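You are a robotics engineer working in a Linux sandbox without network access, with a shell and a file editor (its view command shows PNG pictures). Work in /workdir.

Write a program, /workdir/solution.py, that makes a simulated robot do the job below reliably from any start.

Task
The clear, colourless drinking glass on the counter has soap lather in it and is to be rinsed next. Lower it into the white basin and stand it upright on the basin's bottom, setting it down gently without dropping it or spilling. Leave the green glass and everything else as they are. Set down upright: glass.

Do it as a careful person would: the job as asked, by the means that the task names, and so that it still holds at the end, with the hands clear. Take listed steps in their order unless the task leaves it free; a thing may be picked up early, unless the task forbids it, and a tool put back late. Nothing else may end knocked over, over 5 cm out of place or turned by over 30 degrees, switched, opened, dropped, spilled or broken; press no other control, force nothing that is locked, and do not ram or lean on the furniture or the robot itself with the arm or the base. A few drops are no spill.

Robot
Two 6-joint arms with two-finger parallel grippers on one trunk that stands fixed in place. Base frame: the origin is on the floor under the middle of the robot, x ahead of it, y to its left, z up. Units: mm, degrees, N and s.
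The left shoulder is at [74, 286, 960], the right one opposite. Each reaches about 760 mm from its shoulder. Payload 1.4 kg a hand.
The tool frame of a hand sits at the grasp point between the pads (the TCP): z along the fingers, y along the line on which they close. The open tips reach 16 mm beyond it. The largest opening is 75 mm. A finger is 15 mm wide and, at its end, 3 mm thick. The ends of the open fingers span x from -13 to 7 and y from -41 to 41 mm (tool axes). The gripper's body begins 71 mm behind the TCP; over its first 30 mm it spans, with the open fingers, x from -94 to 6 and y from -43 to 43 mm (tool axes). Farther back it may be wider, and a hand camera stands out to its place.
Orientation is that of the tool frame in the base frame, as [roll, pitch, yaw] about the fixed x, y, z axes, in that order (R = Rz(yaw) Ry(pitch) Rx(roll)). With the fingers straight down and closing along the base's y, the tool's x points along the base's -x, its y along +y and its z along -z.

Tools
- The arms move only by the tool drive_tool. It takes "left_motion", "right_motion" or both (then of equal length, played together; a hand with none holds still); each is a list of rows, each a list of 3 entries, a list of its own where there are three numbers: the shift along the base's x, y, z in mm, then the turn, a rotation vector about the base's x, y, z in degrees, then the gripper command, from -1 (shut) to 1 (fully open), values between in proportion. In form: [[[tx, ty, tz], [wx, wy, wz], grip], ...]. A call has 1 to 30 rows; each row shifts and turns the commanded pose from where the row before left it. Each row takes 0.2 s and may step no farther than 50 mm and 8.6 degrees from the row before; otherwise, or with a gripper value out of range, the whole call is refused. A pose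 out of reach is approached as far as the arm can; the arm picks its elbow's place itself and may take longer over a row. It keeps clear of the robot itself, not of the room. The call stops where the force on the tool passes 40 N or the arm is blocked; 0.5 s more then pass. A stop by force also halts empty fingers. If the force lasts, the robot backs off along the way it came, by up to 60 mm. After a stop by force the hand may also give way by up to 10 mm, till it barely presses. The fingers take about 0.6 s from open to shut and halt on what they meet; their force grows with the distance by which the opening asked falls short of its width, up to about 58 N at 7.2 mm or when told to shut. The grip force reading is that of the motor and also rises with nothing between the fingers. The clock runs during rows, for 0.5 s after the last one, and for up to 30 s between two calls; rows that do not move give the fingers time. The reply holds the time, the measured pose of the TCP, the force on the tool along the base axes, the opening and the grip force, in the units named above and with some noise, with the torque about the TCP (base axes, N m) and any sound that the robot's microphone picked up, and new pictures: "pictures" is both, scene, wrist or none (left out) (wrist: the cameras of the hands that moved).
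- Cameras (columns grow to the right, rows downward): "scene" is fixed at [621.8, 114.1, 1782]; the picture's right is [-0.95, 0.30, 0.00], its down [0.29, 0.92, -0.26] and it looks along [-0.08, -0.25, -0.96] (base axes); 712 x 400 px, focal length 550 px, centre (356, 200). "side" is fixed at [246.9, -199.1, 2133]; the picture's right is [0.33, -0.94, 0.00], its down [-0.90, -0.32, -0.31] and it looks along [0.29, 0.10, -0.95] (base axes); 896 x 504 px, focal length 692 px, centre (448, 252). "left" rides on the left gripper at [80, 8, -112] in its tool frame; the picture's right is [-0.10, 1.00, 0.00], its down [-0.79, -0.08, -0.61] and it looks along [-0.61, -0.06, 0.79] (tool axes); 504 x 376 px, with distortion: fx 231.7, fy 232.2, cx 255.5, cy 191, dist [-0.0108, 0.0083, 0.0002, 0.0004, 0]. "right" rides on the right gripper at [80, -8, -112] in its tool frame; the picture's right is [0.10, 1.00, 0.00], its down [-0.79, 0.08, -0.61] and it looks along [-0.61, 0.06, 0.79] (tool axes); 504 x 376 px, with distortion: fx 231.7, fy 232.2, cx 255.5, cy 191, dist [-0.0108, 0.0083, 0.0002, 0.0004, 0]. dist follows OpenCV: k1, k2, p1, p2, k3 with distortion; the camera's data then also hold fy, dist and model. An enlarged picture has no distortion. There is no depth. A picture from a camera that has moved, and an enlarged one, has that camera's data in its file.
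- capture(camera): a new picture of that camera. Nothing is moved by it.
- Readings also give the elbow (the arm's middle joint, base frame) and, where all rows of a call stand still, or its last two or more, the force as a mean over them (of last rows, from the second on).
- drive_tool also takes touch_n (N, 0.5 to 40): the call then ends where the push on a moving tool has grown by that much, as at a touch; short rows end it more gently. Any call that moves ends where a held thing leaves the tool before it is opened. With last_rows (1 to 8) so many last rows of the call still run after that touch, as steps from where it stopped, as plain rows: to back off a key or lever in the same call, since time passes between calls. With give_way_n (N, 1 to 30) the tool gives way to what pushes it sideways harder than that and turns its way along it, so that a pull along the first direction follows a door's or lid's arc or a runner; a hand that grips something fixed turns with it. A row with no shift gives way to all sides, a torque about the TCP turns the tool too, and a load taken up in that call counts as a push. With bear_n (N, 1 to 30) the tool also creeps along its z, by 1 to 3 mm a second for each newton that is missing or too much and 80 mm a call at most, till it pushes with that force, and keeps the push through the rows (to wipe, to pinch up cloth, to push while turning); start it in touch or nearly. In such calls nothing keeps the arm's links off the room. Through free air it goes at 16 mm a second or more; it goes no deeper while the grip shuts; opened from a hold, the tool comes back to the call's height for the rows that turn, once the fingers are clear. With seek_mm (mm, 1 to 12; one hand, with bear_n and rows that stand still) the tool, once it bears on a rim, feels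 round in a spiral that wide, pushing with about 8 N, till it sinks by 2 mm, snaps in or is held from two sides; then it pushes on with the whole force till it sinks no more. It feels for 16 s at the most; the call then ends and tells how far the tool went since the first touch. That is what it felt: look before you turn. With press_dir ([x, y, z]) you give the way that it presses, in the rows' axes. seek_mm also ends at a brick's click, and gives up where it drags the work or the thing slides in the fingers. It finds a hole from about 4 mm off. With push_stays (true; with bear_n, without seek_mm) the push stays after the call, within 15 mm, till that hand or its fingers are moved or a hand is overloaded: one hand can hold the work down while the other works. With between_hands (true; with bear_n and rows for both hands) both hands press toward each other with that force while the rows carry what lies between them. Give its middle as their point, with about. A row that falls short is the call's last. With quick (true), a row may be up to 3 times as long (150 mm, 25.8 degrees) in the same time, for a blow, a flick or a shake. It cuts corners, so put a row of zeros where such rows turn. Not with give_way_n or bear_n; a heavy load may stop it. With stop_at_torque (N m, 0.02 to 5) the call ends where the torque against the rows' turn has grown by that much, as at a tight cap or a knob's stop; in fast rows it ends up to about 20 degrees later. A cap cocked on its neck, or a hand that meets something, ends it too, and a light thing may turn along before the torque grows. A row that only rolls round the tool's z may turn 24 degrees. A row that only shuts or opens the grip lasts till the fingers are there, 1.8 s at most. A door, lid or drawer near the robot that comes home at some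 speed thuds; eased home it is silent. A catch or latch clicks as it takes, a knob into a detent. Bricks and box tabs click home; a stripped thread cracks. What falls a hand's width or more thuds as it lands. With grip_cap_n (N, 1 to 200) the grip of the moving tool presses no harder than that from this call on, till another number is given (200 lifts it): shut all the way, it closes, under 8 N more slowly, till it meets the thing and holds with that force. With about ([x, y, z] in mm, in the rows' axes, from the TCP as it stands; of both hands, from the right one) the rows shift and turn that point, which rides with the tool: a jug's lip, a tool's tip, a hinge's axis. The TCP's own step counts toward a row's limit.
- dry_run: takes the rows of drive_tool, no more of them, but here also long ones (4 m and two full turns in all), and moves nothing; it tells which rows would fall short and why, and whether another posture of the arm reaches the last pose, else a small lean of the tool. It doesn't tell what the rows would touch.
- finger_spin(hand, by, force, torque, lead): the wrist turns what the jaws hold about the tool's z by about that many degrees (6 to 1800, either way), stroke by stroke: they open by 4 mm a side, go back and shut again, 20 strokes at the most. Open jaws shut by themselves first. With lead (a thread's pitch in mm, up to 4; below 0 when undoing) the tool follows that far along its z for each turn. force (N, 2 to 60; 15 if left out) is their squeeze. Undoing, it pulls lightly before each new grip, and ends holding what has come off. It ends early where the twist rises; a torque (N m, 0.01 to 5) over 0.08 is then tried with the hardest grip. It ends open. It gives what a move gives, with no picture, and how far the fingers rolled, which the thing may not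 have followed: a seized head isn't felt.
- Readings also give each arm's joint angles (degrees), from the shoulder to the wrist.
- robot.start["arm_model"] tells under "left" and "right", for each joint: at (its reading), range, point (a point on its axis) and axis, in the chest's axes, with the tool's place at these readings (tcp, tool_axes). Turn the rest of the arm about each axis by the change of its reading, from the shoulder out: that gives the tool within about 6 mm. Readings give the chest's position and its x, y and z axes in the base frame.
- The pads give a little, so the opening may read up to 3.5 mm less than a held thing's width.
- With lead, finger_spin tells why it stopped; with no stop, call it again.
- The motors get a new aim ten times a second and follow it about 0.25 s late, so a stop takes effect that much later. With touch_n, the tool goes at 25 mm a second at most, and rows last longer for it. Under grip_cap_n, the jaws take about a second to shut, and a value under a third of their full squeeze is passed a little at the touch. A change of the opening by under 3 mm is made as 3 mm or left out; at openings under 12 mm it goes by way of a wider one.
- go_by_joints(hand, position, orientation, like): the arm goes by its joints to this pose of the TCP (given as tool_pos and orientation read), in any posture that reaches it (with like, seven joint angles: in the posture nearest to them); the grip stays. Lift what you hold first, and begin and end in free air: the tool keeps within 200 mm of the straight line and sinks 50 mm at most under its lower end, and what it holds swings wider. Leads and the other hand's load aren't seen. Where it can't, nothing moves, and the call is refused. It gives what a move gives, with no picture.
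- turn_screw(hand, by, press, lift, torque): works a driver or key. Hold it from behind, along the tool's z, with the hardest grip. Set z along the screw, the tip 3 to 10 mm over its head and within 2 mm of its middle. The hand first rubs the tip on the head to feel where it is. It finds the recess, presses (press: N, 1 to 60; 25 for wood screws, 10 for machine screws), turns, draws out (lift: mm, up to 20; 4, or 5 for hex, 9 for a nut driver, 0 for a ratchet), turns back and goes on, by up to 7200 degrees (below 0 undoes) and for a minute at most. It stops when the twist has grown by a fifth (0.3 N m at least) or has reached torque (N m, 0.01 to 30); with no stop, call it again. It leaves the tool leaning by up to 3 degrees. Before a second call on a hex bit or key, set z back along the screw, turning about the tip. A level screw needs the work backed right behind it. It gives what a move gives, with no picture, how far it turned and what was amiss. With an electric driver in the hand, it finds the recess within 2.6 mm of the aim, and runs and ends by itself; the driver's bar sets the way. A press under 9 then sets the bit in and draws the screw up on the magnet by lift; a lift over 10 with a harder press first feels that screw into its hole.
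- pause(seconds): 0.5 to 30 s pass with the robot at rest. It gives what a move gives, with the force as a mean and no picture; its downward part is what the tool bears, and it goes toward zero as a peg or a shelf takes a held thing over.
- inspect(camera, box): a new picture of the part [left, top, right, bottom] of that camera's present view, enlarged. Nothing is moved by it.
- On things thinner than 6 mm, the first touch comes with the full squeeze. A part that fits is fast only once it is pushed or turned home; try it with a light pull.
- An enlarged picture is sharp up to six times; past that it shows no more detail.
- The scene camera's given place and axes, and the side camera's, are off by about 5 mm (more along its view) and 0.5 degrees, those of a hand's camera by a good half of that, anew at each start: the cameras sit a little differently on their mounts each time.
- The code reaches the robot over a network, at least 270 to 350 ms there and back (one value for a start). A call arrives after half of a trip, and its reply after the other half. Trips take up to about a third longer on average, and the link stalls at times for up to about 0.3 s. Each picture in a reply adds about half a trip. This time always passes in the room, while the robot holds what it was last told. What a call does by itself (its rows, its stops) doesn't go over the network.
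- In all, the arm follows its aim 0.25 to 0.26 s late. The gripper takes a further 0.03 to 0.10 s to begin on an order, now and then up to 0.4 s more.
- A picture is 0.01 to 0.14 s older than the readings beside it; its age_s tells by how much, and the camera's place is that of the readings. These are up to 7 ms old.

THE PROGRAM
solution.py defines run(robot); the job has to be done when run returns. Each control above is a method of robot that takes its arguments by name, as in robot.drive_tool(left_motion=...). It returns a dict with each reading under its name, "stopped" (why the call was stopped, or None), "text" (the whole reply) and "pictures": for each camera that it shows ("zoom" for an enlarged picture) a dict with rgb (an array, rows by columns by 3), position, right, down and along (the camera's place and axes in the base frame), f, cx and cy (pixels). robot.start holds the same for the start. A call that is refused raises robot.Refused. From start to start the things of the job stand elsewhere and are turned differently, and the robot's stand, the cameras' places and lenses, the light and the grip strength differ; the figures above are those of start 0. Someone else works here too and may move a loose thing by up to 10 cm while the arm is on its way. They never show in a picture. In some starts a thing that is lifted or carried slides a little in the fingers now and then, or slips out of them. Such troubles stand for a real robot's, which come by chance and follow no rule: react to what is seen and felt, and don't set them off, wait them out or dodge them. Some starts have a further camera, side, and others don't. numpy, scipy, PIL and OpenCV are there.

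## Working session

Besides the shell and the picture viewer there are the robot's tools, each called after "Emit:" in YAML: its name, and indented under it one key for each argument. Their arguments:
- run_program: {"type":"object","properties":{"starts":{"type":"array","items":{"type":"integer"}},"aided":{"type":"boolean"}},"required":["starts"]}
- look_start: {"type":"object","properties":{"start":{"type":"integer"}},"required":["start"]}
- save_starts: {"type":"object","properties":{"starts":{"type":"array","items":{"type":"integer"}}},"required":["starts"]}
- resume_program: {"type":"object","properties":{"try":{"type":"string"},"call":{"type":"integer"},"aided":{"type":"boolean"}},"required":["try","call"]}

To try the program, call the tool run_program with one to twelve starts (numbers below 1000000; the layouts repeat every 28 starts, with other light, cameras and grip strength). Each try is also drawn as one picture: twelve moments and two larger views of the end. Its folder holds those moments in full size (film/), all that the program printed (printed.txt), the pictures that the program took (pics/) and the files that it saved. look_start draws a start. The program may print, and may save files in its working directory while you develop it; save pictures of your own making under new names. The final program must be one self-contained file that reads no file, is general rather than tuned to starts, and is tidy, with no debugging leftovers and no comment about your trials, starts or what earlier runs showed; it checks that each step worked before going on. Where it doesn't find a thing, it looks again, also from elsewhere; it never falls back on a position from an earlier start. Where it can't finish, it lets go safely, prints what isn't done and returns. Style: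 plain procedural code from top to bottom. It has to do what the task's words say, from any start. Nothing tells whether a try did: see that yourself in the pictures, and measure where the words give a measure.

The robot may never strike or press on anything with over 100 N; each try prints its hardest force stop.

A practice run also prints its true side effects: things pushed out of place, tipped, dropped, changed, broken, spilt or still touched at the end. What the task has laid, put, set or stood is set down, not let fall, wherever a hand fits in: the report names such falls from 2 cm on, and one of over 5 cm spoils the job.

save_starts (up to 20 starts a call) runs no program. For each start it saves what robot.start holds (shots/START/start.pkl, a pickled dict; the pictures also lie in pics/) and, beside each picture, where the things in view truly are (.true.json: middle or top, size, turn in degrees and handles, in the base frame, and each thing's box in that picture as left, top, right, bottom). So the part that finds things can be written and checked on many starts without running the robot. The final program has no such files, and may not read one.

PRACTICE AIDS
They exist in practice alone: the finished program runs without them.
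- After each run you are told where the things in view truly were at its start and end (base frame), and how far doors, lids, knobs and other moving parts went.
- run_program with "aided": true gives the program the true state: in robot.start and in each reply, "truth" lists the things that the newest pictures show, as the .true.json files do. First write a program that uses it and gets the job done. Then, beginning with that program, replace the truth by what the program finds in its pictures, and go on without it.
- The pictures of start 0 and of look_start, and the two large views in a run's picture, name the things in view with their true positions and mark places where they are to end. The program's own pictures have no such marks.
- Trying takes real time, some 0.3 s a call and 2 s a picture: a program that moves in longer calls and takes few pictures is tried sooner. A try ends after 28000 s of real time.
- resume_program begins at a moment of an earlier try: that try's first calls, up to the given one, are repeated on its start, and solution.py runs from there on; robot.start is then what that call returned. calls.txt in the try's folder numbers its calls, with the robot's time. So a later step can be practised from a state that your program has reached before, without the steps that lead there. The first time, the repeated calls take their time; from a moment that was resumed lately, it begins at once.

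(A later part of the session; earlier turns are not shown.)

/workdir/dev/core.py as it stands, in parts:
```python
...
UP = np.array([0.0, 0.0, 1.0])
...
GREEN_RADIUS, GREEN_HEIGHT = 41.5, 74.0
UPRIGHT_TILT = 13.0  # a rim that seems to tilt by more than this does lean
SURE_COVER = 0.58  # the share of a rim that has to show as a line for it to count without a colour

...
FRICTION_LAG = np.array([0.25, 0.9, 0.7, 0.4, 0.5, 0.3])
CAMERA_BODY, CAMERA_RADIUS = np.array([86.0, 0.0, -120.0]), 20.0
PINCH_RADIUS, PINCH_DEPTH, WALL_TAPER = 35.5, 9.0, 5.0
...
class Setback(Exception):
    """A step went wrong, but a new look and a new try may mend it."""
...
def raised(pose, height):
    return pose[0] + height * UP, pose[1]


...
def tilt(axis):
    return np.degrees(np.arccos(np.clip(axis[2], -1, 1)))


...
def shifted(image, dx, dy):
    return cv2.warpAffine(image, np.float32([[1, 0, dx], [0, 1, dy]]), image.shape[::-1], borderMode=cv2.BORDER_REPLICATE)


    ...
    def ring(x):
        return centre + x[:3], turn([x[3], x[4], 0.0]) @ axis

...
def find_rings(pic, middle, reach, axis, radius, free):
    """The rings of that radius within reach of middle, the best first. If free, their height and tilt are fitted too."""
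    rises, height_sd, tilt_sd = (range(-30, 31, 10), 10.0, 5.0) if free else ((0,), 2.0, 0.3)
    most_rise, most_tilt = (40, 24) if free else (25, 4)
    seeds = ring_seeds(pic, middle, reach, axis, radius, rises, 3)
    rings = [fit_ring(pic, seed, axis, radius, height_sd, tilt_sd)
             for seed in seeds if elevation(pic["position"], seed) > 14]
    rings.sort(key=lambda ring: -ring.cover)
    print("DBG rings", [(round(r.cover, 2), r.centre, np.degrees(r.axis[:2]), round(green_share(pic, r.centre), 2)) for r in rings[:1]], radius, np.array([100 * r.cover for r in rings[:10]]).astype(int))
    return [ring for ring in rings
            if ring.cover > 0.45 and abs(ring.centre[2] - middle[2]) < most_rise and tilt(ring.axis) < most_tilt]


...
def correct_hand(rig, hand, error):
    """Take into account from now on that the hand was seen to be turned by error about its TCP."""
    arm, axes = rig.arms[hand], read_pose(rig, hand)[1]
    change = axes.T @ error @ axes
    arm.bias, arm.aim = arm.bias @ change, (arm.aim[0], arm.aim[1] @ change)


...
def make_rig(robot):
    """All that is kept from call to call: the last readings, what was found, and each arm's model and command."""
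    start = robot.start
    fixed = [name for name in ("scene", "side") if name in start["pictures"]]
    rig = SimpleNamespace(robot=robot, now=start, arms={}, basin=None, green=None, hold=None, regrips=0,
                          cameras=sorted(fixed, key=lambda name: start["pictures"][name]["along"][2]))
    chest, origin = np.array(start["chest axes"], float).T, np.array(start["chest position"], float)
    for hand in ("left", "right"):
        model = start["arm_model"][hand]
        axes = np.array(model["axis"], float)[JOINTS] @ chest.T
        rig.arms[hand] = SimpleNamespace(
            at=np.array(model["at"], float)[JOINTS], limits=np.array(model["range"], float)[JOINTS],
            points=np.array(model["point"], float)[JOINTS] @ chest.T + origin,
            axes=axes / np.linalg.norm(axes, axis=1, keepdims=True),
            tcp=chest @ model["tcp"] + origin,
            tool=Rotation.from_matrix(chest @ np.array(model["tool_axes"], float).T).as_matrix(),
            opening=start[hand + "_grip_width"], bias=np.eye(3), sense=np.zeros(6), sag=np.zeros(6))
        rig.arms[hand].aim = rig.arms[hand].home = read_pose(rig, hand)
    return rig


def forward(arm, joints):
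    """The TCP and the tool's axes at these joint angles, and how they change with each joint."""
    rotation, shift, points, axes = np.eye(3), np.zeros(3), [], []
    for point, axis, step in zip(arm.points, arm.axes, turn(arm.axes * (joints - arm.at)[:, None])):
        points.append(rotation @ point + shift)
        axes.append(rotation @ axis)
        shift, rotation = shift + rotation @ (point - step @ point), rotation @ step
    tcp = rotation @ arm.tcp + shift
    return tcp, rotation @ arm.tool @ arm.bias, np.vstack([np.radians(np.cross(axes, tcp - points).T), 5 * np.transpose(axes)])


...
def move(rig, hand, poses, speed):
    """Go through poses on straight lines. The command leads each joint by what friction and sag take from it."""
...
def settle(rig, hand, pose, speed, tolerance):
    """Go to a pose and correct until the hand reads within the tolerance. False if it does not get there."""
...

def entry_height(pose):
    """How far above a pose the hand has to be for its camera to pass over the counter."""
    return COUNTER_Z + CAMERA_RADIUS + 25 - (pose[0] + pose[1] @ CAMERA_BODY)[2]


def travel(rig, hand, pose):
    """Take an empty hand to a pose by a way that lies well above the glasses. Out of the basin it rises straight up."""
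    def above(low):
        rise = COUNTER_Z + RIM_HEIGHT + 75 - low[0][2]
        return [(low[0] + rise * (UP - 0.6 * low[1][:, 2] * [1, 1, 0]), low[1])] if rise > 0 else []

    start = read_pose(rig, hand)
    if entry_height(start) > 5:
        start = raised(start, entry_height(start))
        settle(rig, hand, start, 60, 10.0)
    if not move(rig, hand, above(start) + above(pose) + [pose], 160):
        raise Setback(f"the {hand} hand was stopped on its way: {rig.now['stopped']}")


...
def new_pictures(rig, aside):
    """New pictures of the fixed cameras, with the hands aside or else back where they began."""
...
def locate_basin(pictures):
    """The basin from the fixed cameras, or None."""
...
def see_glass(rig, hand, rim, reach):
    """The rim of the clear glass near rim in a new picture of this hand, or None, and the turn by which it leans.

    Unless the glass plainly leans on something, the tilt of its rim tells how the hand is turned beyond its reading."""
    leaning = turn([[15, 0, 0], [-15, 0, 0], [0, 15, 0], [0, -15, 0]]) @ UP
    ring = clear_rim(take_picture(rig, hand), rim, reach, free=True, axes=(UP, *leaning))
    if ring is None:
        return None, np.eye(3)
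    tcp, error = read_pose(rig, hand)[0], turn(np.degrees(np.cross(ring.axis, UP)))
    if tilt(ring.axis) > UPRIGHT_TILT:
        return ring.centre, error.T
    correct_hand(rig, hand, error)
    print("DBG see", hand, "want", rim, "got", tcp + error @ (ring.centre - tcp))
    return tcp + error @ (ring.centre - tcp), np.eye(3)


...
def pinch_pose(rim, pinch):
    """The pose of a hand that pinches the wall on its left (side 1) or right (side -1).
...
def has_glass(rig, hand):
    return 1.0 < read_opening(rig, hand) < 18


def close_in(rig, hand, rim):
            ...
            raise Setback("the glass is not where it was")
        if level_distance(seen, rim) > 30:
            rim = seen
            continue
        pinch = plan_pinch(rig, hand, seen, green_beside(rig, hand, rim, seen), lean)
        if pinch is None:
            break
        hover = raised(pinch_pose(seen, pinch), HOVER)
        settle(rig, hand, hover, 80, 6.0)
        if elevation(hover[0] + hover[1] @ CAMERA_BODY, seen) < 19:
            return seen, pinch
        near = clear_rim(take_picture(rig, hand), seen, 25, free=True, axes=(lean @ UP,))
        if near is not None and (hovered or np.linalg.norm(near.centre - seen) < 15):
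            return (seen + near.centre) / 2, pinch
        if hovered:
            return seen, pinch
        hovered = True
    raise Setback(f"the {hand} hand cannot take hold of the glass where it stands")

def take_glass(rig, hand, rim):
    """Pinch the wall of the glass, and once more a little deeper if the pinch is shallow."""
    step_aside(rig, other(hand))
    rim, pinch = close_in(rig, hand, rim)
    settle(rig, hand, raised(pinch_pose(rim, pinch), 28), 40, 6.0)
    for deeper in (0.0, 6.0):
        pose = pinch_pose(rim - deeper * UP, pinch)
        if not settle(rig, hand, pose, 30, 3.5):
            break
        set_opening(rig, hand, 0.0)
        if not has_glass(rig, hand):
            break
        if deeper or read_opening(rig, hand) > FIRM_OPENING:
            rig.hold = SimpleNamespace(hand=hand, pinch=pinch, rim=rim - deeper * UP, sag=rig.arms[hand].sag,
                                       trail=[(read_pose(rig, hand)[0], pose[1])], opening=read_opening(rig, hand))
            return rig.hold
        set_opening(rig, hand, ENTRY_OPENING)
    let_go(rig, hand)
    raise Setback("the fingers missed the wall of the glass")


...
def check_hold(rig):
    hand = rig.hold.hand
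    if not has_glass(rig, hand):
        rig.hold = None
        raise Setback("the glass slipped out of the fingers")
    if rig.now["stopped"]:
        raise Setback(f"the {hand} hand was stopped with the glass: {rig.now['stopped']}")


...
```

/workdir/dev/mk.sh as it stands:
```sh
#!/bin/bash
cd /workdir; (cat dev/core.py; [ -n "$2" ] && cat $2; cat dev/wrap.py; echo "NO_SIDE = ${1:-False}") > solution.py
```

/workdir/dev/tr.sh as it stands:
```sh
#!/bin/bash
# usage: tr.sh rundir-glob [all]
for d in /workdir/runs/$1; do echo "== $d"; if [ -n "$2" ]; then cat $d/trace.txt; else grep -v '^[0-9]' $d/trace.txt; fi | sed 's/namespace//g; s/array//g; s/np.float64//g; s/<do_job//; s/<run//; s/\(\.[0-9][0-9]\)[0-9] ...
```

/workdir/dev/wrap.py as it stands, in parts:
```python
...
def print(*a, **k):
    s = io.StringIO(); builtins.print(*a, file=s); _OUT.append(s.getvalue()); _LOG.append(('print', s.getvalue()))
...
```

```bash
cd /workdir && for s in 61 59 56 68 69 70; do grep -A3 "INJ lean" runs/021_start$s/trace.txt | tail -1 | cut -c1-160; done; python3 dev/au.py '021*' | sed 's/| cov.*rest/rest/; s/INJ.*//' | cut -c1-330;  dev/tr.sh 021_start61 all | awk '/cannot take/{f=1} f' | grep -v "^rings\|inspect\|capture\|^plan\|lower_to\|search_by\|step_aside" | cut -c1-150 | sed -n 1,60p
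```

```text
24 t61 r carry<carry_to_front<relay 3 [ 500.8 -160.4  984.9] Fz 0.1 w 0.0 el 97.6 [([484.0, -191.0, 867.0], 13, 813.0)]   
28 t66 r carry<carry_to_front<relay 3 [ 622.  -240.2  989.1] Fz -2.3 w 0.0 el 72.7 [([614.0, -272.0, 867.0], 15, 812.0)]   
28 t69 r carry<carry_to_front<relay 3 [ 489.2 -110.9  978.9] Fz -2.2 w 0.0 el 104.4 [([483.0, -138.0, 866.0], 12, 814.0)]   
28 t70 r carry<carry_to_front<relay 3 [ 493.4 -110.4  987.1] Fz -1.9 w 0.0 el 89.0 [([484.0, -143.0, 867.0], 14, 813.0)]   
25 t60 r carry<carry_to_front<relay 3 [ 540.9 -275.9  988.4] Fz -1.9 w 0.0 el 95.9 [([532.0, -314.0, 866.0], 12, 817.0)]   
23 t60 r carry<carry_to_front<relay 3 [ 625.4 -231.9  996.3] Fz -2.1 w 0.0 el 63.6 [([617.0, -272.0, 867.0], 14, 814.0)]   
56 | L w4.9>4.8 dz51>52 t17 fall0 @-183,-249 t16 | L w6.3>6.1 dz42>39 t20 fall3 @3,43 t6 rest 2.39 -4.6 sl 45 42 42 b 0.76 
59 | R w6.6>6.6 dz36>41 t13 fall2 @-205,86 t0 | L w4.2>4.2 dz47>47 t4 fall2 @-201,86 t0 | L w5.1>5.1 dz42>43 t3 fall2 @12,56 t6 rest 2.04 0.39 0.19 sl 45 42 42 b 0.76 
61 | L w5.8>5.8 dz47>46 t19 fall1 @-172,-244 t14 | L w7.9>7.7 dz28>26 t24 fall2 @6,30 t15 rest -0.3 -5.9 sl 45 45 42 42 42 b 0.72 
68 | L w5.8>5.6 dz60>62 t16 fall0 @-173,-254 t16 | L w8.6>8.3 dz50>36 t16 fall3 @-3,49 t5 rest 1.30 -13. sl 42 42 42 b 0.69 
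69 | R w7.7>7.6 dz32>40 t13 fall4 @-213,38 t0 | L w4.5>4.3 dz46>48 t5 fall1 @-201,32 t0 | L w6.1>5.9 dz35>37 t4 fall2 @11,52 t6 rest 6.29 0.80 -0.3 sl 42 42 42 42 b 0.68 
70 | R w5.7>5.4 dz43>50 t14 fall1 @-197,56 t0 | L w4.2>3.9 dz50>51 t4 fall1 @-191,48 t0 | L w6.0>6.0 dz37>38 t3 fall2 @9,44 t6 rest 3.45 1.0 -1.3 sl 42 42 42 b 0.66 
Trying again: the left hand cannot take hold of the glass where it stands.
64 t161 l move<travel<new_pictures 10 [276.5 18.5 988.8] Fz -4.4 w 43.9 el 73.6 [([484, -191, 867], 13, 813)] 
65 t163 r move<travel<new_pictures 4 [ 312.4 -238.8 991.1] Fz -2.2 w 0.0 el 94.0 [([484, -191, 867], 13, 813)] 
71 t170 l move<travel<stands_in_basin 10 [ 519.7 138.2 1000.5] Fz -4.2 w 43.9 el 39.6 [([484, -191, 867], 13, 813)] 
74 t175 l move<travel<stands_in_basin 6 [450.6 42.3 997.5] Fz -0.2 w 43.9 el 47.5 [([484, -191, 867], 13, 813)] 
see right want [ 514.4 -267.6 903. ] got [ 480.3 -157.7 921.7]
pinch left -47.3 slope=45 -1 0.0
87 t235 l set_opening<close_in<close_in 3 [267.3 299.4 999.7] Fz 0.2 w 43.9 el 105.3 [([484, -191, 867], 13, 813)] 
pinch left -47.3 slope=45 -1 0.0
88 t239 l move<travel<close_in 17 [ 441.5 -118.2 1013.7] Fz -0.4 w 43.9 el 46.9 [([484, -191, 867], 13, 813)] 
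see left want [ 480.3 -157.7 921.7] got [ 484. -172. 894.2]
pinch left -47.3 slope=42 -1 0.0
91 t245 l move<settle<close_in 9 [ 460.2 -200.1 933.7] Fz 2.8 w 43.9 el 59.9 [([479, -193, 866], 11, 814)] 
pinch left -47.3 slope=42 -1 0.0
93 t250 l move<travel<close_in 6 [ 458.2 -126.9 1016.6] Fz 0.5 w 43.9 el 58.1 [([481, -191, 866], 12, 815)] 
see left want [ 480.3 -157.7 921.7] got [ 481.6 -169.7 899.9]
pinch left -47.3 slope=42 -1 0.0
96 t256 l move<settle<close_in 8 [ 455.7 -196.1 934.4] Fz 1.0 w 43.9 el 62.3 [([479, -191, 866], 12, 815)] 
INJ high
98 t260 l move<settle<take_glass 3 [ 456.1 -203.9 937.3] Fz -0.2 w 43.9 el 58.8 [([479, -191, 866], 12, 815)] 
99 t262 l move<settle<take_glass 6 [ 452.7 -204. 908. ] Fz 1.0 w 43.9 el 63.2 [([479, -191, 866], 12, 815)] 
100 t263 l move<settle<take_glass 2 [ 455.1 -202.4 910.1] Fz 0.0 w 43.9 el 64.5 [([479, -191, 866], 12, 815)] 
101 t266 l set_opening<take_glass<put_in_basin 9 [ 456.9 -203.4 913.6] Fz 1.1 w 5.8 el 64.5 [([487, -185, 867], 17, 813)] 
route [([ 479.9, -178.6, 921.2]), ([ 459.8, -178.5, 921.2]), ([461.3, 102.7, 921.2])] 40.0
102 t268 l move<settle<carry 5 [ 452.2 -200. 941.6] Fz -1.9 w 5.8 el 56.9 [([481, -180, 894], 15, 839)] 
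103 t269 l move<settle<carry 3 [ 458.2 -201.4 953. ] Fz -3.7 w 5.8 el 55.4 [([488, -183, 906], 16, 852)] 
104 t273 l move<carry<carry 15 [434.5 78.8 946.1] Fz -1.0 w 5.8 el 120.3 [([461, 95, 902], 17, 846)] 
INJ slide
Trying again: the glass has slid down in the fingers.
105 t274 l move<put_back<attempt 2 [438.4 78. 955.1] Fz -4.7 w 5.8 el 119.7 [([466, 93, 910], 18, 855)] 
106 t279 l move<put_back<attempt 22 [ 457.2 -202.3 946.6] Fz -3.1 w 5.8 el 56.8 [([489, -182, 900], 17, 846)] 
107 t280 l move<settle<carry 2 [ 457.6 -202.7 960. ] Fz -5.7 w 5.8 el 54.1 [([489, -182, 913], 17, 859)] 
108 t282 l move<carry<carry 5 [ 453.8 -202.2 931.7] Fz -1.0 w 5.8 el 59.9 [([485, -181, 885], 16, 830)] 
rest -0.30
117 t294 l let_go<set_down<put_back 2 [ 457.4 -205.5 913.9] Fz -1.0 w 5.8 el 67.4 [([490, -187, 868], 19, 813)] 
118 t298 l set_opening<let_go<set_down 12 [ 457.4 -205.7 913.9] Fz -0.3 w 44.2 el 67.3 [([495, -191, 867], 14, 813)] 
119 t300 l move<let_go<set_down 8 [ 458.4 -207.5 972.6] Fz -1.4 w 44.2 el 58.0 [([495, -191, 867], 14, 813)] 
126 t312 l move<travel<new_pictures 10 [270.8 22.3 986.2] Fz -3.0 w 44.2 el 90.1 [([495, -191, 867], 14, 813)] 
127 t313 r move<travel<new_pictures 4 [ 313.5 -239.2 990.4] Fz -1.6 w 0.0 el 93.7 [([495, -191, 867], 14, 813)] 
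133 t321 l move<travel<stands_in_basin 11 [564.3 119.7 993.1] Fz -2.9 w 44.2 el 45.7 [([495, -191, 867], 14, 813)] 
136 t326 l move<travel<stands_in_basin 7 [527. 42.6 996.9] Fz -5.4 w 44.2 el 44.8 [([495, -191, 867], 14, 813)] 
see right want [ 514.4 -267.6 903. ] got [ 494. -155.2 922.8]
pinch left -47.3 slope=42 -1 0.0
149 t381 l set_opening<close_in<close_in 3 [ 263. 296.5 1001.2] Fz 0.0 w 44.2 el 113.4 [([495, -191, 867], 14, 813)] 
pinch left -47.3 slope=42 -1 0.0
150 t385 l move<travel<close_in 16 [ 470.8 -123.3 1014.4] Fz -2.0 w 44.2 el 55.8 [([495, -191, 867], 14, 813)] 
see left want [ 494. -155.2 922.8] got [ 497.9 -168.4 897.1]
pinch left -47.3 slope=42 -1 0.0
153 t391 l move<settle<close_in 8 [ 475.1 -195.9 935.3] Fz 0.1 w 44.2 el 57.9 [([493, -192, 866], 12, 814)] 
pinch left -47.3 slope=42 -1 0.0
155 t396 l move<travel<close_in 6 [ 467.2 -124.5 1018.1] Fz -4.2 w 44.2 el 55.9 [([492, -190, 867], 13, 813)] 
see left want [ 494. -155.2 922.8] got [ 491.2 -166.6 897.5]
pinch left -47.3 slope=42 -1 0.0
158 t402 l move<settle<close_in 8 [ 466. -192.1 933.6] Fz 4.1 w 44.2 el 64.7 [([491, -192, 866], 11, 814)] 
160 t406 l move<settle<take_glass 3 [ 465.1 -204. 920. ] Fz -1.3 w 44.2 el 61.4 [([489, -189, 866], 12, 813)] 
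161 t408 l move<settle<take_glass 5 [ 463.7 -202.8 894.2] Fz 2.7 w 44.2 el 65.6 [([488, -189, 867], 13, 813)] 
162 t415 l set_opening<take_glass<put_in_basin 9 [ 465.7 -204.4 896.2] Fz 1.8 w 7.9 el 65.6 [([495, -181, 868], 22, 809)] 
route [([ 490.2, -177.2, 906.2]), ([ 459.8, -177.1, 906.2]), ([461.3, 102.7, 906.2])] 40.0
163 t417 l move<settle<carry 5 [ 460.6 -200.1 917.4] Fz -5.3 w 7.9 el 59.8 [([489, -176, 887], 19, 830)] 
164 t418 l move<settle<carry 3 [ 463.4 -201. 926.2] Fz -3.3 w 7.9 el 59.2 [([490, -178, 896], 20, 838)] 
```

```bash
cd /workdir && python3 - <<'EOF'
import glob,re,numpy as np
res={'left1':[],'right1':[],'right+':[],'left+':[]}
for d in sorted(glob.glob('runs/01[46789]*')+glob.glob('runs/020*')):
    T=open(d+'/trace.txt').read().split('\n'); seen=set()
    for a,b in zip(T,T[1:]):
        if b.startswith('DBG see'):
            h=b.split()[2]; m=re.findall(r'array\(\[([^\]]*)\]',a)
            t=np.hypot(*[float(v) for v in m[1].split(',')])
            res[h+('+' if h in seen else '1')].append((round(t,1),d[5:].replace('_start',':'))); seen.add(h)
for k,v in res.items(): print(k,len(v),np.percentile([x[0] for x in v],[50,90]),[(float(a),b) for a,b in sorted(v)[-6:]])
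EOF
```

```text
left1 43 [2.3  4.52] [(4.2, '016:102'), (4.6, '016:74'), (4.7, '014:130'), (5.1, '016:67'), (5.5, '017:67'), (5.7, '019:207')]
right1 48 [2.25 4.52] [(4.4, '014:111'), (4.8, '014:101'), (7.4, '014:114'), (7.6, '018:58'), (8.4, '014:105'), (12.8, '017:57')]
right+ 22 [1.05 3.46] [(1.5, '018:57'), (1.5, '020:61'), (2.2, '018:63'), (3.6, '017:59'), (4.4, '017:62'), (10.0, '017:57')]
left+ 5 [0.2  0.26] [(0.1, '017:56'), (0.1, '017:67'), (0.2, '014:102'), (0.2, '019:206'), (0.3, '017:62')]
```

```bash
cd /workdir && python3 - <<'EOF'
p='dev/core.py'
s=open(p).read()
def rep(a,b,n=1):
    global s
    assert s.count(a)==n,(s.count(a),a)
    s=s.replace(a,b)
rep("UPRIGHT_TILT = 13.0  # a rim that seems to tilt by more than this does lean\n","UPRIGHT_TILT = 13.0\n")
rep("""CAMERA_BODY, CAMERA_RADIUS""","""FIRST_DOUBT, LATER_DOUBT = 13.0, 7.5  # how far a hand may be turned from its reading, before and after a correction
CAMERA_BODY, CAMERA_RADIUS""")
rep("""    arm.bias, arm.aim = arm.bias @ change, (arm.aim[0], arm.aim[1] @ change)
""","""    arm.bias, arm.aim, arm.doubt = arm.bias @ change, (arm.aim[0], arm.aim[1] @ change), LATER_DOUBT
""")
rep("""bias=np.eye(3), sense=np.zeros(6), sag=np.zeros(6))""","""bias=np.eye(3), doubt=FIRST_DOUBT,
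            sense=np.zeros(6), sag=np.zeros(6))""")
rep("    if tilt(ring.axis) > UPRIGHT_TILT:\n        return ring.centre, error.T","    if tilt(ring.axis) > rig.arms[hand].doubt:\n        return ring.centre, error.T")
open(p,'w').write(s)
EOF
dev/mk.sh True dev/inj3.py
```

```text
(no output)
```

Emit:
run_program:
  starts: [61,68,56]
  aided: true

```text
start 61: the program ran to its end; ended at 320 s after 141 calls; force stops 0; side effects: none; picture: runs/022_start61/film.png
truly, at the start (base frame, mm): glass middle [674.0, -388.0, 862.0], turned 160.0 degrees; basin middle [667.0, 53.0, 719.0], turned -90.0 degrees; microfibre cloth middle [534.0, -277.0, 827.0], its own corners [[467.0, -198.0, 821.0], [465.0, -211.0, 823.0], [461.0, -209.0, 827.0], [472.0, -201.0, 831.0]], 27% lying open; notice card middle [477.0, -470.0, 820.0], turned -90.0 degrees; glass middle [686.0, -241.0, 857.0], turned -80.0 degrees
truly, at the end (base frame, mm): glass middle [667.0, 98.0, 719.0], turned 129.0 degrees; basin middle [667.0, 53.0, 719.0], turned -90.0 degrees; microfibre cloth middle [534.0, -279.0, 827.0], its own corners [[466.0, -202.0, 821.0], [463.0, -214.0, 823.0], [460.0, -213.0, 827.0], [470.0, -204.0, 829.0]], 26% lying open; notice card middle [477.0, -470.0, 820.0], turned -90.0 degrees; white lid middle [585.0, 595.0, 1030.0], turned -60.0 degrees; water bottle middle [585.0, 595.0, 926.0], turned -60.0 degrees
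truly, parts that move: drain stopper turns from 0 (shut) to 90 (open) degrees: 90 at the start, 90 to 90 on the way, 90 at the end; tap lever turns from 0 (shut) to 25 (open) degrees: -0 at the start, -0 to -0 on the way, -0 at the end; foam soap pump slides from 0 (shut) to 15 (open) mm: -0 at the start, -0 to -0 on the way, -0 at the end; socket lid turns from 0 (shut) to 100 (open) degrees: -0 at the start, -0 to -0 on the way, -0 at the end; temperature lever turns from -45 (shut) to 45 (open) degrees: -3 at the start, -3 to -3 on the way, -3 at the end; left cupboard door turns from 0 (shut) to 90 (open) degrees: 0 at the start, 0 to 0 on the way, 0 at the end
INJ lean [-184. -251.]
Trying again: the glass slipped out of the fingers.
INJ high
Trying again: the fingers missed the wall of the glass.
INJ slide
Trying again: the glass has slid down in the fingers.
The clear glass stands upright in the basin.

start 68: the program ran to its end; ended at 356 s after 138 calls; force stops 0; side effects: none; picture: runs/022_start68/film.png
truly, at the start (base frame, mm): glass middle [643.0, -379.0, 862.0], turned 69.0 degrees; basin middle [667.0, 103.0, 719.0], turned -90.0 degrees; microfibre cloth middle [534.0, -227.0, 827.0], its own corners [[467.0, -148.0, 821.0], [465.0, -161.0, 823.0], [461.0, -159.0, 827.0], [472.0, -151.0, 831.0]], 27% lying open; notice card middle [477.0, -420.0, 820.0], turned -90.0 degrees; glass middle [686.0, -166.0, 857.0], turned -80.0 degrees
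truly, at the end (base frame, mm): glass middle [665.0, 151.0, 719.0], turned 17.0 degrees; basin middle [667.0, 103.0, 719.0], turned -90.0 degrees; notice card middle [477.0, -420.0, 820.0], turned -90.0 degrees; microfibre cloth middle [538.0, -235.0, 827.0], its own corners [[470.0, -158.0, 821.0], [468.0, -171.0, 823.0], [464.0, -169.0, 827.0], [475.0, -161.0, 831.0]], 27% lying open
truly, parts that move: drain stopper turns from 0 (shut) to 90 (open) degrees: 90 at the start, 90 to 90 on the way, 90 at the end; tap lever turns from 0 (shut) to 25 (open) degrees: -0 at the start, -0 to -0 on the way, -0 at the end; socket lid turns from 0 (shut) to 100 (open) degrees: -0 at the start, -0 to -0 on the way, -0 at the end; foam soap pump slides from 0 (shut) to 15 (open) mm: -0 at the start, -0 to -0 on the way, -0 at the end; temperature lever turns from -45 (shut) to 45 (open) degrees: -3 at the start, -3 to -3 on the way, -3 at the end; left cupboard door turns from 0 (shut) to 90 (open) degrees: 0 at the start, 0 to 0 on the way, 0 at the end
INJ lean [-184. -251.]
Trying again: the glass slipped out of the fingers.
INJ high
INJ slide
Trying again: the glass has slid down in the fingers.
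The clear glass stands upright in the basin.

start 56: the program ran to its end; ended at 209 s after 92 calls; force stops 0; side effects: none; picture: runs/022_start56/film.png
truly, at the start (base frame, mm): glass middle [706.0, -319.0, 862.0], turned 35.0 degrees; basin middle [667.0, 103.0, 719.0], turned -90.0 degrees; microfibre cloth middle [534.0, -227.0, 827.0], its own corners [[467.0, -148.0, 821.0], [465.0, -161.0, 823.0], [461.0, -159.0, 827.0], [472.0, -151.0, 831.0]], 27% lying open; notice card middle [477.0, -420.0, 820.0], turned -90.0 degrees; glass middle [686.0, -191.0, 857.0], turned -80.0 degrees; drain stopper middle [628.0, 102.0, 669.0], turned to 90.0 degrees (shut 0.0, open 90.0)
truly, at the end (base frame, mm): glass middle [664.0, 147.0, 719.0], turned 17.0 degrees; basin middle [667.0, 103.0, 719.0], turned -90.0 degrees; notice card middle [477.0, -420.0, 820.0], turned -90.0 degrees; microfibre cloth middle [535.0, -230.0, 827.0], its own corners [[467.0, -153.0, 821.0], [465.0, -166.0, 823.0], [461.0, -164.0, 827.0], [472.0, -156.0, 830.0]], 27% lying open
truly, parts that move: drain stopper turns from 0 (shut) to 90 (open) degrees: 90 at the start, 90 to 90 on the way, 90 at the end; tap lever turns from 0 (shut) to 25 (open) degrees: -0 at the start, -0 to -0 on the way, -0 at the end; temperature lever turns from -45 (shut) to 45 (open) degrees: -3 at the start, -3 to -3 on the way, -3 at the end; socket lid turns from 0 (shut) to 100 (open) degrees: -0 at the start, -0 to -0 on the way, -0 at the end; foam soap pump slides from 0 (shut) to 15 (open) mm: -0 at the start, -0 to -0 on the way, -0 at the end; left cupboard door turns from 0 (shut) to 90 (open) degrees: 0 at the start, 0 to 0 on the way, 0 at the end
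INJ lean [-184. -251.]
Trying again: the glass slipped out of the fingers.
INJ high
INJ slide
Trying again: the glass has slid down in the fingers.
The clear glass stands upright in the basin.
```

Emit:
save_starts:
  starts: [503,1009,2027,5003,9973,31337,77777,123456,250001,499999,654321,900013]

```text
shots/503: start.pkl, pics/000_scene.true.json, pics/000_right.true.json, pics/000_left.true.json, pics/000_side.true.json
shots/1009: start.pkl, pics/000_scene.true.json, pics/000_right.true.json, pics/000_left.true.json, pics/000_side.true.json
shots/2027: start.pkl, pics/000_scene.true.json, pics/000_right.true.json, pics/000_left.true.json, pics/000_side.true.json
shots/5003: start.pkl, pics/000_scene.true.json, pics/000_right.true.json, pics/000_left.true.json, pics/000_side.true.json
shots/9973: start.pkl, pics/000_scene.true.json, pics/000_right.true.json, pics/000_left.true.json, pics/000_side.true.json
shots/31337: start.pkl, pics/000_scene.true.json, pics/000_right.true.json, pics/000_left.true.json, pics/000_side.true.json
shots/77777: start.pkl, pics/000_scene.true.json, pics/000_right.true.json, pics/000_left.true.json, pics/000_side.true.json
shots/123456: start.pkl, pics/000_scene.true.json, pics/000_right.true.json, pics/000_left.true.json, pics/000_side.true.json
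shots/250001: start.pkl, pics/000_scene.true.json, pics/000_right.true.json, pics/000_left.true.json, pics/000_side.true.json
shots/499999: start.pkl, pics/000_scene.true.json, pics/000_right.true.json, pics/000_left.true.json, pics/000_side.true.json
shots/654321: start.pkl, pics/000_scene.true.json, pics/000_right.true.json, pics/000_left.true.json, pics/000_side.true.json
shots/900013: start.pkl, pics/000_scene.true.json, pics/000_right.true.json, pics/000_left.true.json, pics/000_side.true.json
```

```bash
cd /workdir && python3 dev/au.py '022*' | sed 's/| cov.*rest/rest/; s/INJ.*//' | cut -c1-330; for s in 56 68; do dev/tr.sh 022_start$s all | awk '/slipped/{f=1} f' | grep "^rings\|^see\|^pinch\|take_glass<" | awk '/^rings/{r=$0; next} /^see|^pinch/{print r} {print}' | uniq | cut -c1-140 | head -24; echo; done
```

```text
56 | L w4.2>3.8 dz54>57 t18 fall0 @-177,-250 t16 | L w8.0>6.8 dz34>31 t16 fall3 @-3,44 t5 rest 3.60 -5.2 sl 45 42 42 b 0.75 
61 | L w7.7>0.0 dz28>58 t13 fall0 @-185,-229 t6 | L w7.2>7.2 dz37>39 t6 fall1 @-183,-233 t3 | L w10.1>9.8 dz36>34 t8 fall4 @0,45 t5 rest 2.29 -3.6 sl 45 48 48 45 b 0.72 
68 | L w5.0>5.0 dz63>64 t15 fall0 @-173,-253 t15 | L w6.7>6.6 dz51>40 t15 fall3 @-2,48 t5 rest 1.70 -11. sl 42 42 42 b 0.68 
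rings [(0.98, ([ 488.1, -135.6, 895.1]), ([-0.1, 0.1]), 0)] 38.7 [98]
pinch left -47.0 slope=42 -1 0.0
rings [(0.98, ([ 488.1, -135.6, 895.1]), ([-0.1, 0.1]), 0)] 38.7 [98]
pinch left -47.0 slope=42 -1 0.0
rings [(0.8, ([ 478.2, -131.3, 912.5]), ([-1.6, 13. ]), 0)] 38.7 [80 80 59 59 58 57 54 54 52 48]
pinch left -47.0 slope=42 -1 13.05
40 t95 l set_opening<take_glass<put_in_basin 9 [ 454.8 -158.5 920.4] Fz 1.2 w 4.2 el 78.0 [([485, -140, 866], 11, 815)] 
rings [(0.84, ([ 494.2, -142.8, 881.6]), ([-0.1, 0. ]), 0)] 38.7 [84]
pinch left -47.0 slope=42 -1 0.0
rings [(0.84, ([ 494.2, -142.8, 881.6]), ([-0.1, 0. ]), 0)] 38.7 [84]
pinch left -47.0 slope=42 -1 0.0
rings [(0.62, ([ 487. , -146.3, 909.2]), ([-4. , 11.8]), 0)] 38.7 [62 60 57 57 54 54 54 52 52 49]
pinch left -47.0 slope=42 -1 12.50
68 t160 l set_opening<take_glass<put_in_basin 9 [ 460.6 -173.9 900.7] Fz 1.6 w 8.0 el 74.1 [([485, -151, 867], 16, 814)] 

rings [(0.8, ([ 484.5, -127. , 909.2]), ([-1.3, 11.7]), 0)] 38.7 [80 79 58 53 52 51 51 39 36 36]
pinch left -47.3 slope=42 -1 0.0
rings [(0.8, ([ 484.5, -127. , 909.2]), ([-1.3, 11.7]), 0)] 38.7 [80 79 58 53 52 51 51 39 36 36]
pinch left -47.3 slope=42 -1 0.0
rings [(0.92, ([ 482.2, -143.5, 921.8]), ([-2.1, 15. ]), 0)] 38.7 [91 72 59 59 57 49 49 49 46 46]
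pinch left -47.3 slope=42 -1 15.15
59 t171 l set_opening<take_glass<put_in_basin 9 [ 457.5 -168.9 928.8] Fz 2.1 w 5.0 el 76.6 [([490, -147, 866], 12, 813)] 
rings [(0.75, ([ 495.9, -134.5, 908.9]), ([ 0.1, 13.7]), 0)] 38.7 [75 75 74 59 59 58 48 37 37 37]
pinch left -47.3 slope=42 -1 0.0
rings [(0.75, ([ 495.9, -134.5, 908.9]), ([ 0.1, 13.7]), 0)] 38.7 [75 75 74 59 59 58 48 37 37 37]
pinch left -47.3 slope=42 -1 0.0
rings [(0.99, ([ 493.1, -152. , 922. ]), ([-1.1, 16. ]), 0)] 38.7 [98 72 67 63 62 61 56 56 54 46]
pinch left -47.3 slope=42 -1 16.04
112 t305 l set_opening<take_glass<put_in_basin 9 [ 469. -177.4 918. ] Fz 1.9 w 6.7 el 72.8 [([497, -152, 867], 15, 812)] 
```

```bash
cd /workdir && cat > dev/final.sh <<'EOF'
#!/bin/bash
cd /workdir; grep -v 'print("DBG' dev/core.py > solution.py
EOF
chmod +x dev/final.sh; dev/final.sh; awk 'length>120{print FILENAME": "FNR": "length}' solution.py; python3 - <<'EOF'
import ast,re
src=open('/workdir/solution.py').read(); t=ast.parse(src)
names=[n.name for n in t.body if isinstance(n,(ast.FunctionDef,ast.ClassDef))]
for n in t.body:
    if isinstance(n,ast.Assign):
        names+=[x.id for x in ast.walk(n.targets[0]) if isinstance(x,ast.Name)]
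print('used once:',[n for n in names if len(re.findall(r'\b'+n+r'\b',src))<2])
for f in t.body:
    if isinstance(f,ast.FunctionDef):
        st={x.id for x in ast.walk(f) if isinstance(x,ast.Name) and isinstance(x.ctx,ast.Store)}|{a.arg for a in f.args.args}
        ld={x.id for x in ast.walk(f) if isinstance(x,ast.Name) and isinstance(x.ctx,ast.Load)}
        if st-ld-{'_'}: print(f.name,st-ld)
        import builtins
        allf={g.name for g in ast.walk(f) if isinstance(g,ast.FunctionDef)}|{a.arg for g in ast.walk(f) if isinstance(g,(ast.FunctionDef,ast.Lambda)) for a in g.args.args}|{h.name for h in ast.walk(f) if isinstance(h,ast.ExceptHandler)}
        und=ld-st-set(names)-set(dir(builtins))-allf-{'np','cv2','ndimage','optimize','Rotation','SimpleNamespace'}
        if und: print('undefined',f.name,und)
EOF
wc -l solution.py; sed -n '/^# -* finding things/,/^# -* planning/p' solution.py
```

```text
solution.py: 181: 122
solution.py: 259: 121
solution.py: 433: 127
used once: ['run']
998 solution.py
# ---------------------------------------------------------------- finding things

def first_pictures(rig):
    """The first pictures of the fixed cameras, the steepest view first."""
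    return [(name, rig.robot.start["pictures"][name]) for name in rig.cameras]


def new_pictures(rig, aside):
    """New pictures of the fixed cameras, with the hands aside or else back where they began."""
    for hand in rig.arms:
        step_aside(rig, hand)
    if not aside:
        for hand, arm in rig.arms.items():
            travel(rig, hand, arm.home)
    return [(name, take_picture(rig, name)) for name in rig.cameras]


def locate_basin(pictures):
    """The basin from the fixed cameras, or None."""
    fits = []
    for _, pic in pictures:
        basin, contrast = fit_basin(pic, whiteness(pic), np.arange(400, 901, 12.0), np.arange(-400, 501, 12.0))
        if contrast > 0.28:
            fits.append((contrast * pic["along"][2] ** 2, basin))
    return max(fits, key=lambda fit: fit[0])[1] if fits else None


def measure_basin(rig, guess):
    """The basin near guess as the left hand, which is to work in it, sees it from above, or None."""
    set_opening(rig, "left", 0.0, 25.0)
    for back in range(60, 300, 15):
        pose = from_basin(guess, -BASIN_HALF[0] - back, 0, COUNTER_Z + 180), tool_axes(guess[2], 20)
        if in_reach(rig.arms["left"], pose, 55):
            travel(rig, "left", pose)
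            basin, error, share = fit_basin_from_hand(take_picture(rig, "left"), *read_pose(rig, "left"), guess)
            if share < 0.45:
                return None
            correct_hand(rig, "left", error)
            return basin
    return None


def find_basin(rig, guess):
    """The basin near guess, or by a new look. If the fixed cameras do not show it, the left hand searches for it."""
    for again in (False, True):
        if again:
            guess = locate_basin(new_pictures(rig, True))
        basin = None if guess is None else measure_basin(rig, guess)
        if basin is not None:
            return (guess + basin) / 2
    if guess is not None:
        return guess
    for y in (0.0, 130.0, 260.0):
        basin = measure_basin(rig, np.array([680.0, y, 0.0]))
        if basin is not None:
            return basin
    raise Unfinished("the basin was not found")


def locate_glasses(rig, pictures):
    """The rim of the clear glass on the counter from the fixed cameras, or None. Also notes that of the green one."""
    middle = np.array([rig.basin[0] - 60, -100.0, COUNTER_Z + RIM_HEIGHT])
    clear = green = None
    for camera, pic in pictures:
        for seed in ring_seeds(pic, middle, 450, UP, RIM_RADIUS, (0,), 5):
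            on_counter = -290 < to_basin(rig.basin, seed)[0] < 215 and not over_basin(rig.basin, seed)
            zoom = enlarge(rig, camera, pic, seed, 85) if on_counter and not (clear and green) else None
            if zoom is not None:
                clear = clear or clear_rim(zoom, seed, 15, free=False)
                green = green or green_rim(zoom, seed, 35)
    if green is not None:
        rig.green = green.centre
    return None if clear is None else clear.centre


def follow_green(rig):
    """Note where the green glass stands now, in case it has been moved."""
    for camera, pic in first_pictures(rig):
        zoom = None if rig.green is None else enlarge(rig, camera, pic, rig.green, 160)
        green = None if zoom is None else green_rim(zoom, rig.green, 110)
        if green is not None:
            rig.green = green.centre
            return


def see_glass(rig, hand, rim, reach):
    """The rim of the clear glass near rim in a new picture of this hand, or None, and the turn by which it leans.

    Unless the glass plainly leans on something, the tilt of its rim tells how the hand is turned beyond its reading."""
    leaning = turn([[15, 0, 0], [-15, 0, 0], [0, 15, 0], [0, -15, 0]]) @ UP
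    ring = clear_rim(take_picture(rig, hand), rim, reach, free=True, axes=(UP, *leaning))
    if ring is None:
        return None, np.eye(3)
    tcp, error = read_pose(rig, hand)[0], turn(np.degrees(np.cross(ring.axis, UP)))
    if tilt(ring.axis) > rig.arms[hand].doubt:
        return ring.centre, error.T
    correct_hand(rig, hand, error)
    return tcp + error @ (ring.centre - tcp), np.eye(3)


def green_beside(rig, hand, rim, seen):
    """Where the green glass stands for a hand that has seen rim at seen, or None. If unknown, the hand looks for it."""
    if rig.green is None:
        green = green_rim(take_picture(rig, hand), seen, 200)
        rig.green = None if green is None else green.centre + rim - seen
    return None if rig.green is None else rig.green + seen - rim


def search_by_hand(rig):
    """Look over the counter round the basin with the hands' cameras. Gives the rim of the clear glass, or None."""
    for hand, x, y in (("right", 10, -460), ("right", 10, -310), ("right", -150, -460), ("right", -150, -310),
                       ("right", FRONT_LANE, -130), ("left", FRONT_LANE, 50), ("left", -100, 320)):
        spot = from_basin(rig.basin, x, y, COUNTER_Z + RIM_HEIGHT)
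        pose = look_pose(rig.arms[hand], spot + 20 * UP, azimuth(rig.arms[hand], spot), 35)
        if pose is not None:
            step_aside(rig, other(hand))
            travel(rig, hand, pose)
            seen, _ = see_glass(rig, hand, spot, 110)
            if seen is not None:
                return seen
    return None


def stands_in_basin(rig):
    """Whether the left hand's camera shows the glass standing upright in the basin, from one of two places."""
    for y, heading in ((55, -20), (0, 0)):
        middle = from_basin(rig.basin, 0, y, COUNTER_Z - BASIN_DEPTH + RIM_HEIGHT)
        above = from_basin(rig.basin, -40, y, COUNTER_Z + RIM_HEIGHT)
        pose = look_pose(rig.arms["left"], above, rig.basin[2] + heading, 20)
        if pose is not None:
            travel(rig, "left", pose)
            zoom = enlarge(rig, "left", take_picture(rig, "left"), middle, 140)
            ring = None if zoom is None else clear_rim(zoom, middle, 90, free=True)
            if ring is not None and tilt(ring.axis) < UPRIGHT_TILT:
                return True
    return False


# ---------------------------------------------------------------- planning
```

```bash
cd /workdir && python3 - <<'EOF'
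p='dev/core.py'
s=open(p).read()
def rep(a,b,n=1):
    global s
    assert s.count(a)==n,(s.count(a),a)
    s=s.replace(a,b)
rep("""    return cv2.warpAffine(image, np.float32([[1, 0, dx], [0, 1, dy]]), image.shape[::-1], borderMode=cv2.BORDER_REPLICATE)
""","""    shift = np.float32([[1, 0, dx], [0, 1, dy]])
    return cv2.warpAffine(image, shift, image.shape[::-1], borderMode=cv2.BORDER_REPLICATE)
""")
rep("the best first. If free, their height and tilt are fitted too.","the best first. Height and tilt vary only if free.")
rep("""    return tcp, rotation @ arm.tool @ arm.bias, np.vstack([np.radians(np.cross(axes, tcp - points).T), 5 * np.transpose(axes)])
""","""    jacobian = np.vstack([np.radians(np.cross(axes, tcp - points).T), 5 * np.transpose(axes)])
    return tcp, rotation @ arm.tool @ arm.bias, jacobian
""")
rep("""    if not move(rig, hand, above(start) + above(pose) + [pose], 160):
        raise Setback(f"the {hand} hand was stopped on its way: {rig.now['stopped']}")
""","""        check_free(rig, hand)
    move(rig, hand, above(start) + above(pose) + [pose], 160)
    check_free(rig, hand)
""")
rep('''def entry_height(pose):''','''def check_free(rig, hand):
    if rig.now["stopped"]:
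        raise Setback(f"the {hand} hand was stopped on its way: {rig.now['stopped']}")


def entry_height(pose):''')
rep("""        settle(rig, hand, hover, 80, 6.0)
""","""        settle(rig, hand, hover, 80, 6.0)
        check_free(rig, hand)
""")
rep("""    settle(rig, hand, raised(pinch_pose(rim, pinch), 28), 40, 6.0)
""","""    settle(rig, hand, raised(pinch_pose(rim, pinch), 28), 40, 6.0)
    check_free(rig, hand)
""")
rep("""    hand = rig.hold.hand
    if not has_glass(rig, hand):
        rig.hold = None
        raise Setback("the glass slipped out of the fingers")
    if rig.now["stopped"]:
        raise Setback(f"the {hand} hand was stopped with the glass: {rig.now['stopped']}")
""","""    if not has_glass(rig, rig.hold.hand):
        rig.hold = None
        raise Setback("the glass slipped out of the fingers")
    check_free(rig, rig.hold.hand)
""")
rep("guess = locate_basin(new_pictures(rig, True))","guess = locate_basin(new_pictures(rig, aside=True))")
rep('''    """The basin near guess, or by a new look. If the fixed cameras do not show it, the left hand searches for it."""''',
'''    """The basin as the mean of the fixed cameras' guess and the left hand's view. Without a guess, the hand searches."""'''.replace(" Without a guess, the hand searches."," With no guess, the hand searches."))
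open(p,'w').write(s)
EOF
dev/final.sh; awk 'length>120{print FILENAME": "FNR": "length}' solution.py; python3 -c "
import sys; sys.path.insert(0,'/workdir'); import solution"; rm -rf __pycache__; grep -n "DBG\|open(\|pickle\|truth" solution.py; sed -n '/^def close_in/,/^def held_pose/p' solution.py
```

```text
def close_in(rig, hand, rim):
    """Bring the open hand over the glass, guided by its camera. Gives the rim as seen by it, and the pinch."""
    set_opening(rig, hand, ENTRY_OPENING, 25.0)
    hovered = False
    for _ in range(4):
        pinch = plan_pinch(rig, hand, rim, rig.green)
        look = None if pinch is None else look_pose(rig.arms[hand], rim, pinch.heading, pinch.slope - 5)
        if look is None:
            break
        travel(rig, hand, look)
        follow_green(rig)
        seen, lean = see_glass(rig, hand, rim, 60)
        if seen is None:
            raise Setback("the glass is not where it was")
        if level_distance(seen, rim) > 30:
            rim = seen
            continue
        pinch = plan_pinch(rig, hand, seen, green_beside(rig, hand, rim, seen), lean)
        if pinch is None:
            break
        hover = raised(pinch_pose(seen, pinch), HOVER)
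        settle(rig, hand, hover, 80, 6.0)
        check_free(rig, hand)
        if elevation(hover[0] + hover[1] @ CAMERA_BODY, seen) < 19:
            return seen, pinch
        near = clear_rim(take_picture(rig, hand), seen, 25, free=True, axes=(lean @ UP,))
        if near is not None and (hovered or np.linalg.norm(near.centre - seen) < 15):
            return (seen + near.centre) / 2, pinch
        if hovered:
            return seen, pinch
        hovered = True
    raise Setback(f"the {hand} hand cannot take hold of the glass where it stands")


def take_glass(rig, hand, rim):
    """Pinch the wall of the glass, and once more a little deeper if the pinch is shallow."""
    step_aside(rig, other(hand))
    rim, pinch = close_in(rig, hand, rim)
    settle(rig, hand, raised(pinch_pose(rim, pinch), 28), 40, 6.0)
    check_free(rig, hand)
    for deeper in (0.0, 6.0):
        pose = pinch_pose(rim - deeper * UP, pinch)
        if not settle(rig, hand, pose, 30, 3.5):
            break
        set_opening(rig, hand, 0.0)
        if not has_glass(rig, hand):
            break
        if deeper or read_opening(rig, hand) > FIRM_OPENING:
            rig.hold = SimpleNamespace(hand=hand, pinch=pinch, rim=rim - deeper * UP, sag=rig.arms[hand].sag,
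                                       trail=[(read_pose(rig, hand)[0], pose[1])], opening=read_opening(rig, hand))
            return rig.hold
        set_opening(rig, hand, ENTRY_OPENING)
    let_go(rig, hand)
    raise Setback("the fingers missed the wall of the glass")


def held_pose(hold, rim, heading):
```

```bash
cd /workdir && python3 - <<'EOF'
p='dev/core.py'
s=open(p).read()
def rep(a,b,n=1):
    global s
    assert s.count(a)==n,(s.count(a),a)
    s=s.replace(a,b)
rep("""    arm.bias, arm.aim, arm.doubt = arm.bias @ change, (arm.aim[0], arm.aim[1] @ change), LATER_DOUBT
""","""    arm.bias, arm.aim = arm.bias @ change, (arm.aim[0], arm.aim[1] @ change)
    arm.doubt = max(LEAST_DOUBT, tilt(error @ UP) + 2)
""")
rep("FIRST_DOUBT, LATER_DOUBT = 13.0, 7.5  # how far a hand may be turned from its reading, before and after a correction","FIRST_DOUBT, LEAST_DOUBT = 13.0, 7.5  # how far a hand may be tipped from its reading, at first and once corrected")
open(p,'w').write(s)
EOF
dev/final.sh; awk 'length>120{print FILENAME": "FNR": "length}' solution.py; md5sum solution.py
```

```text
20b07a97377bb5c871a242e5d5c88a8b  solution.py
```

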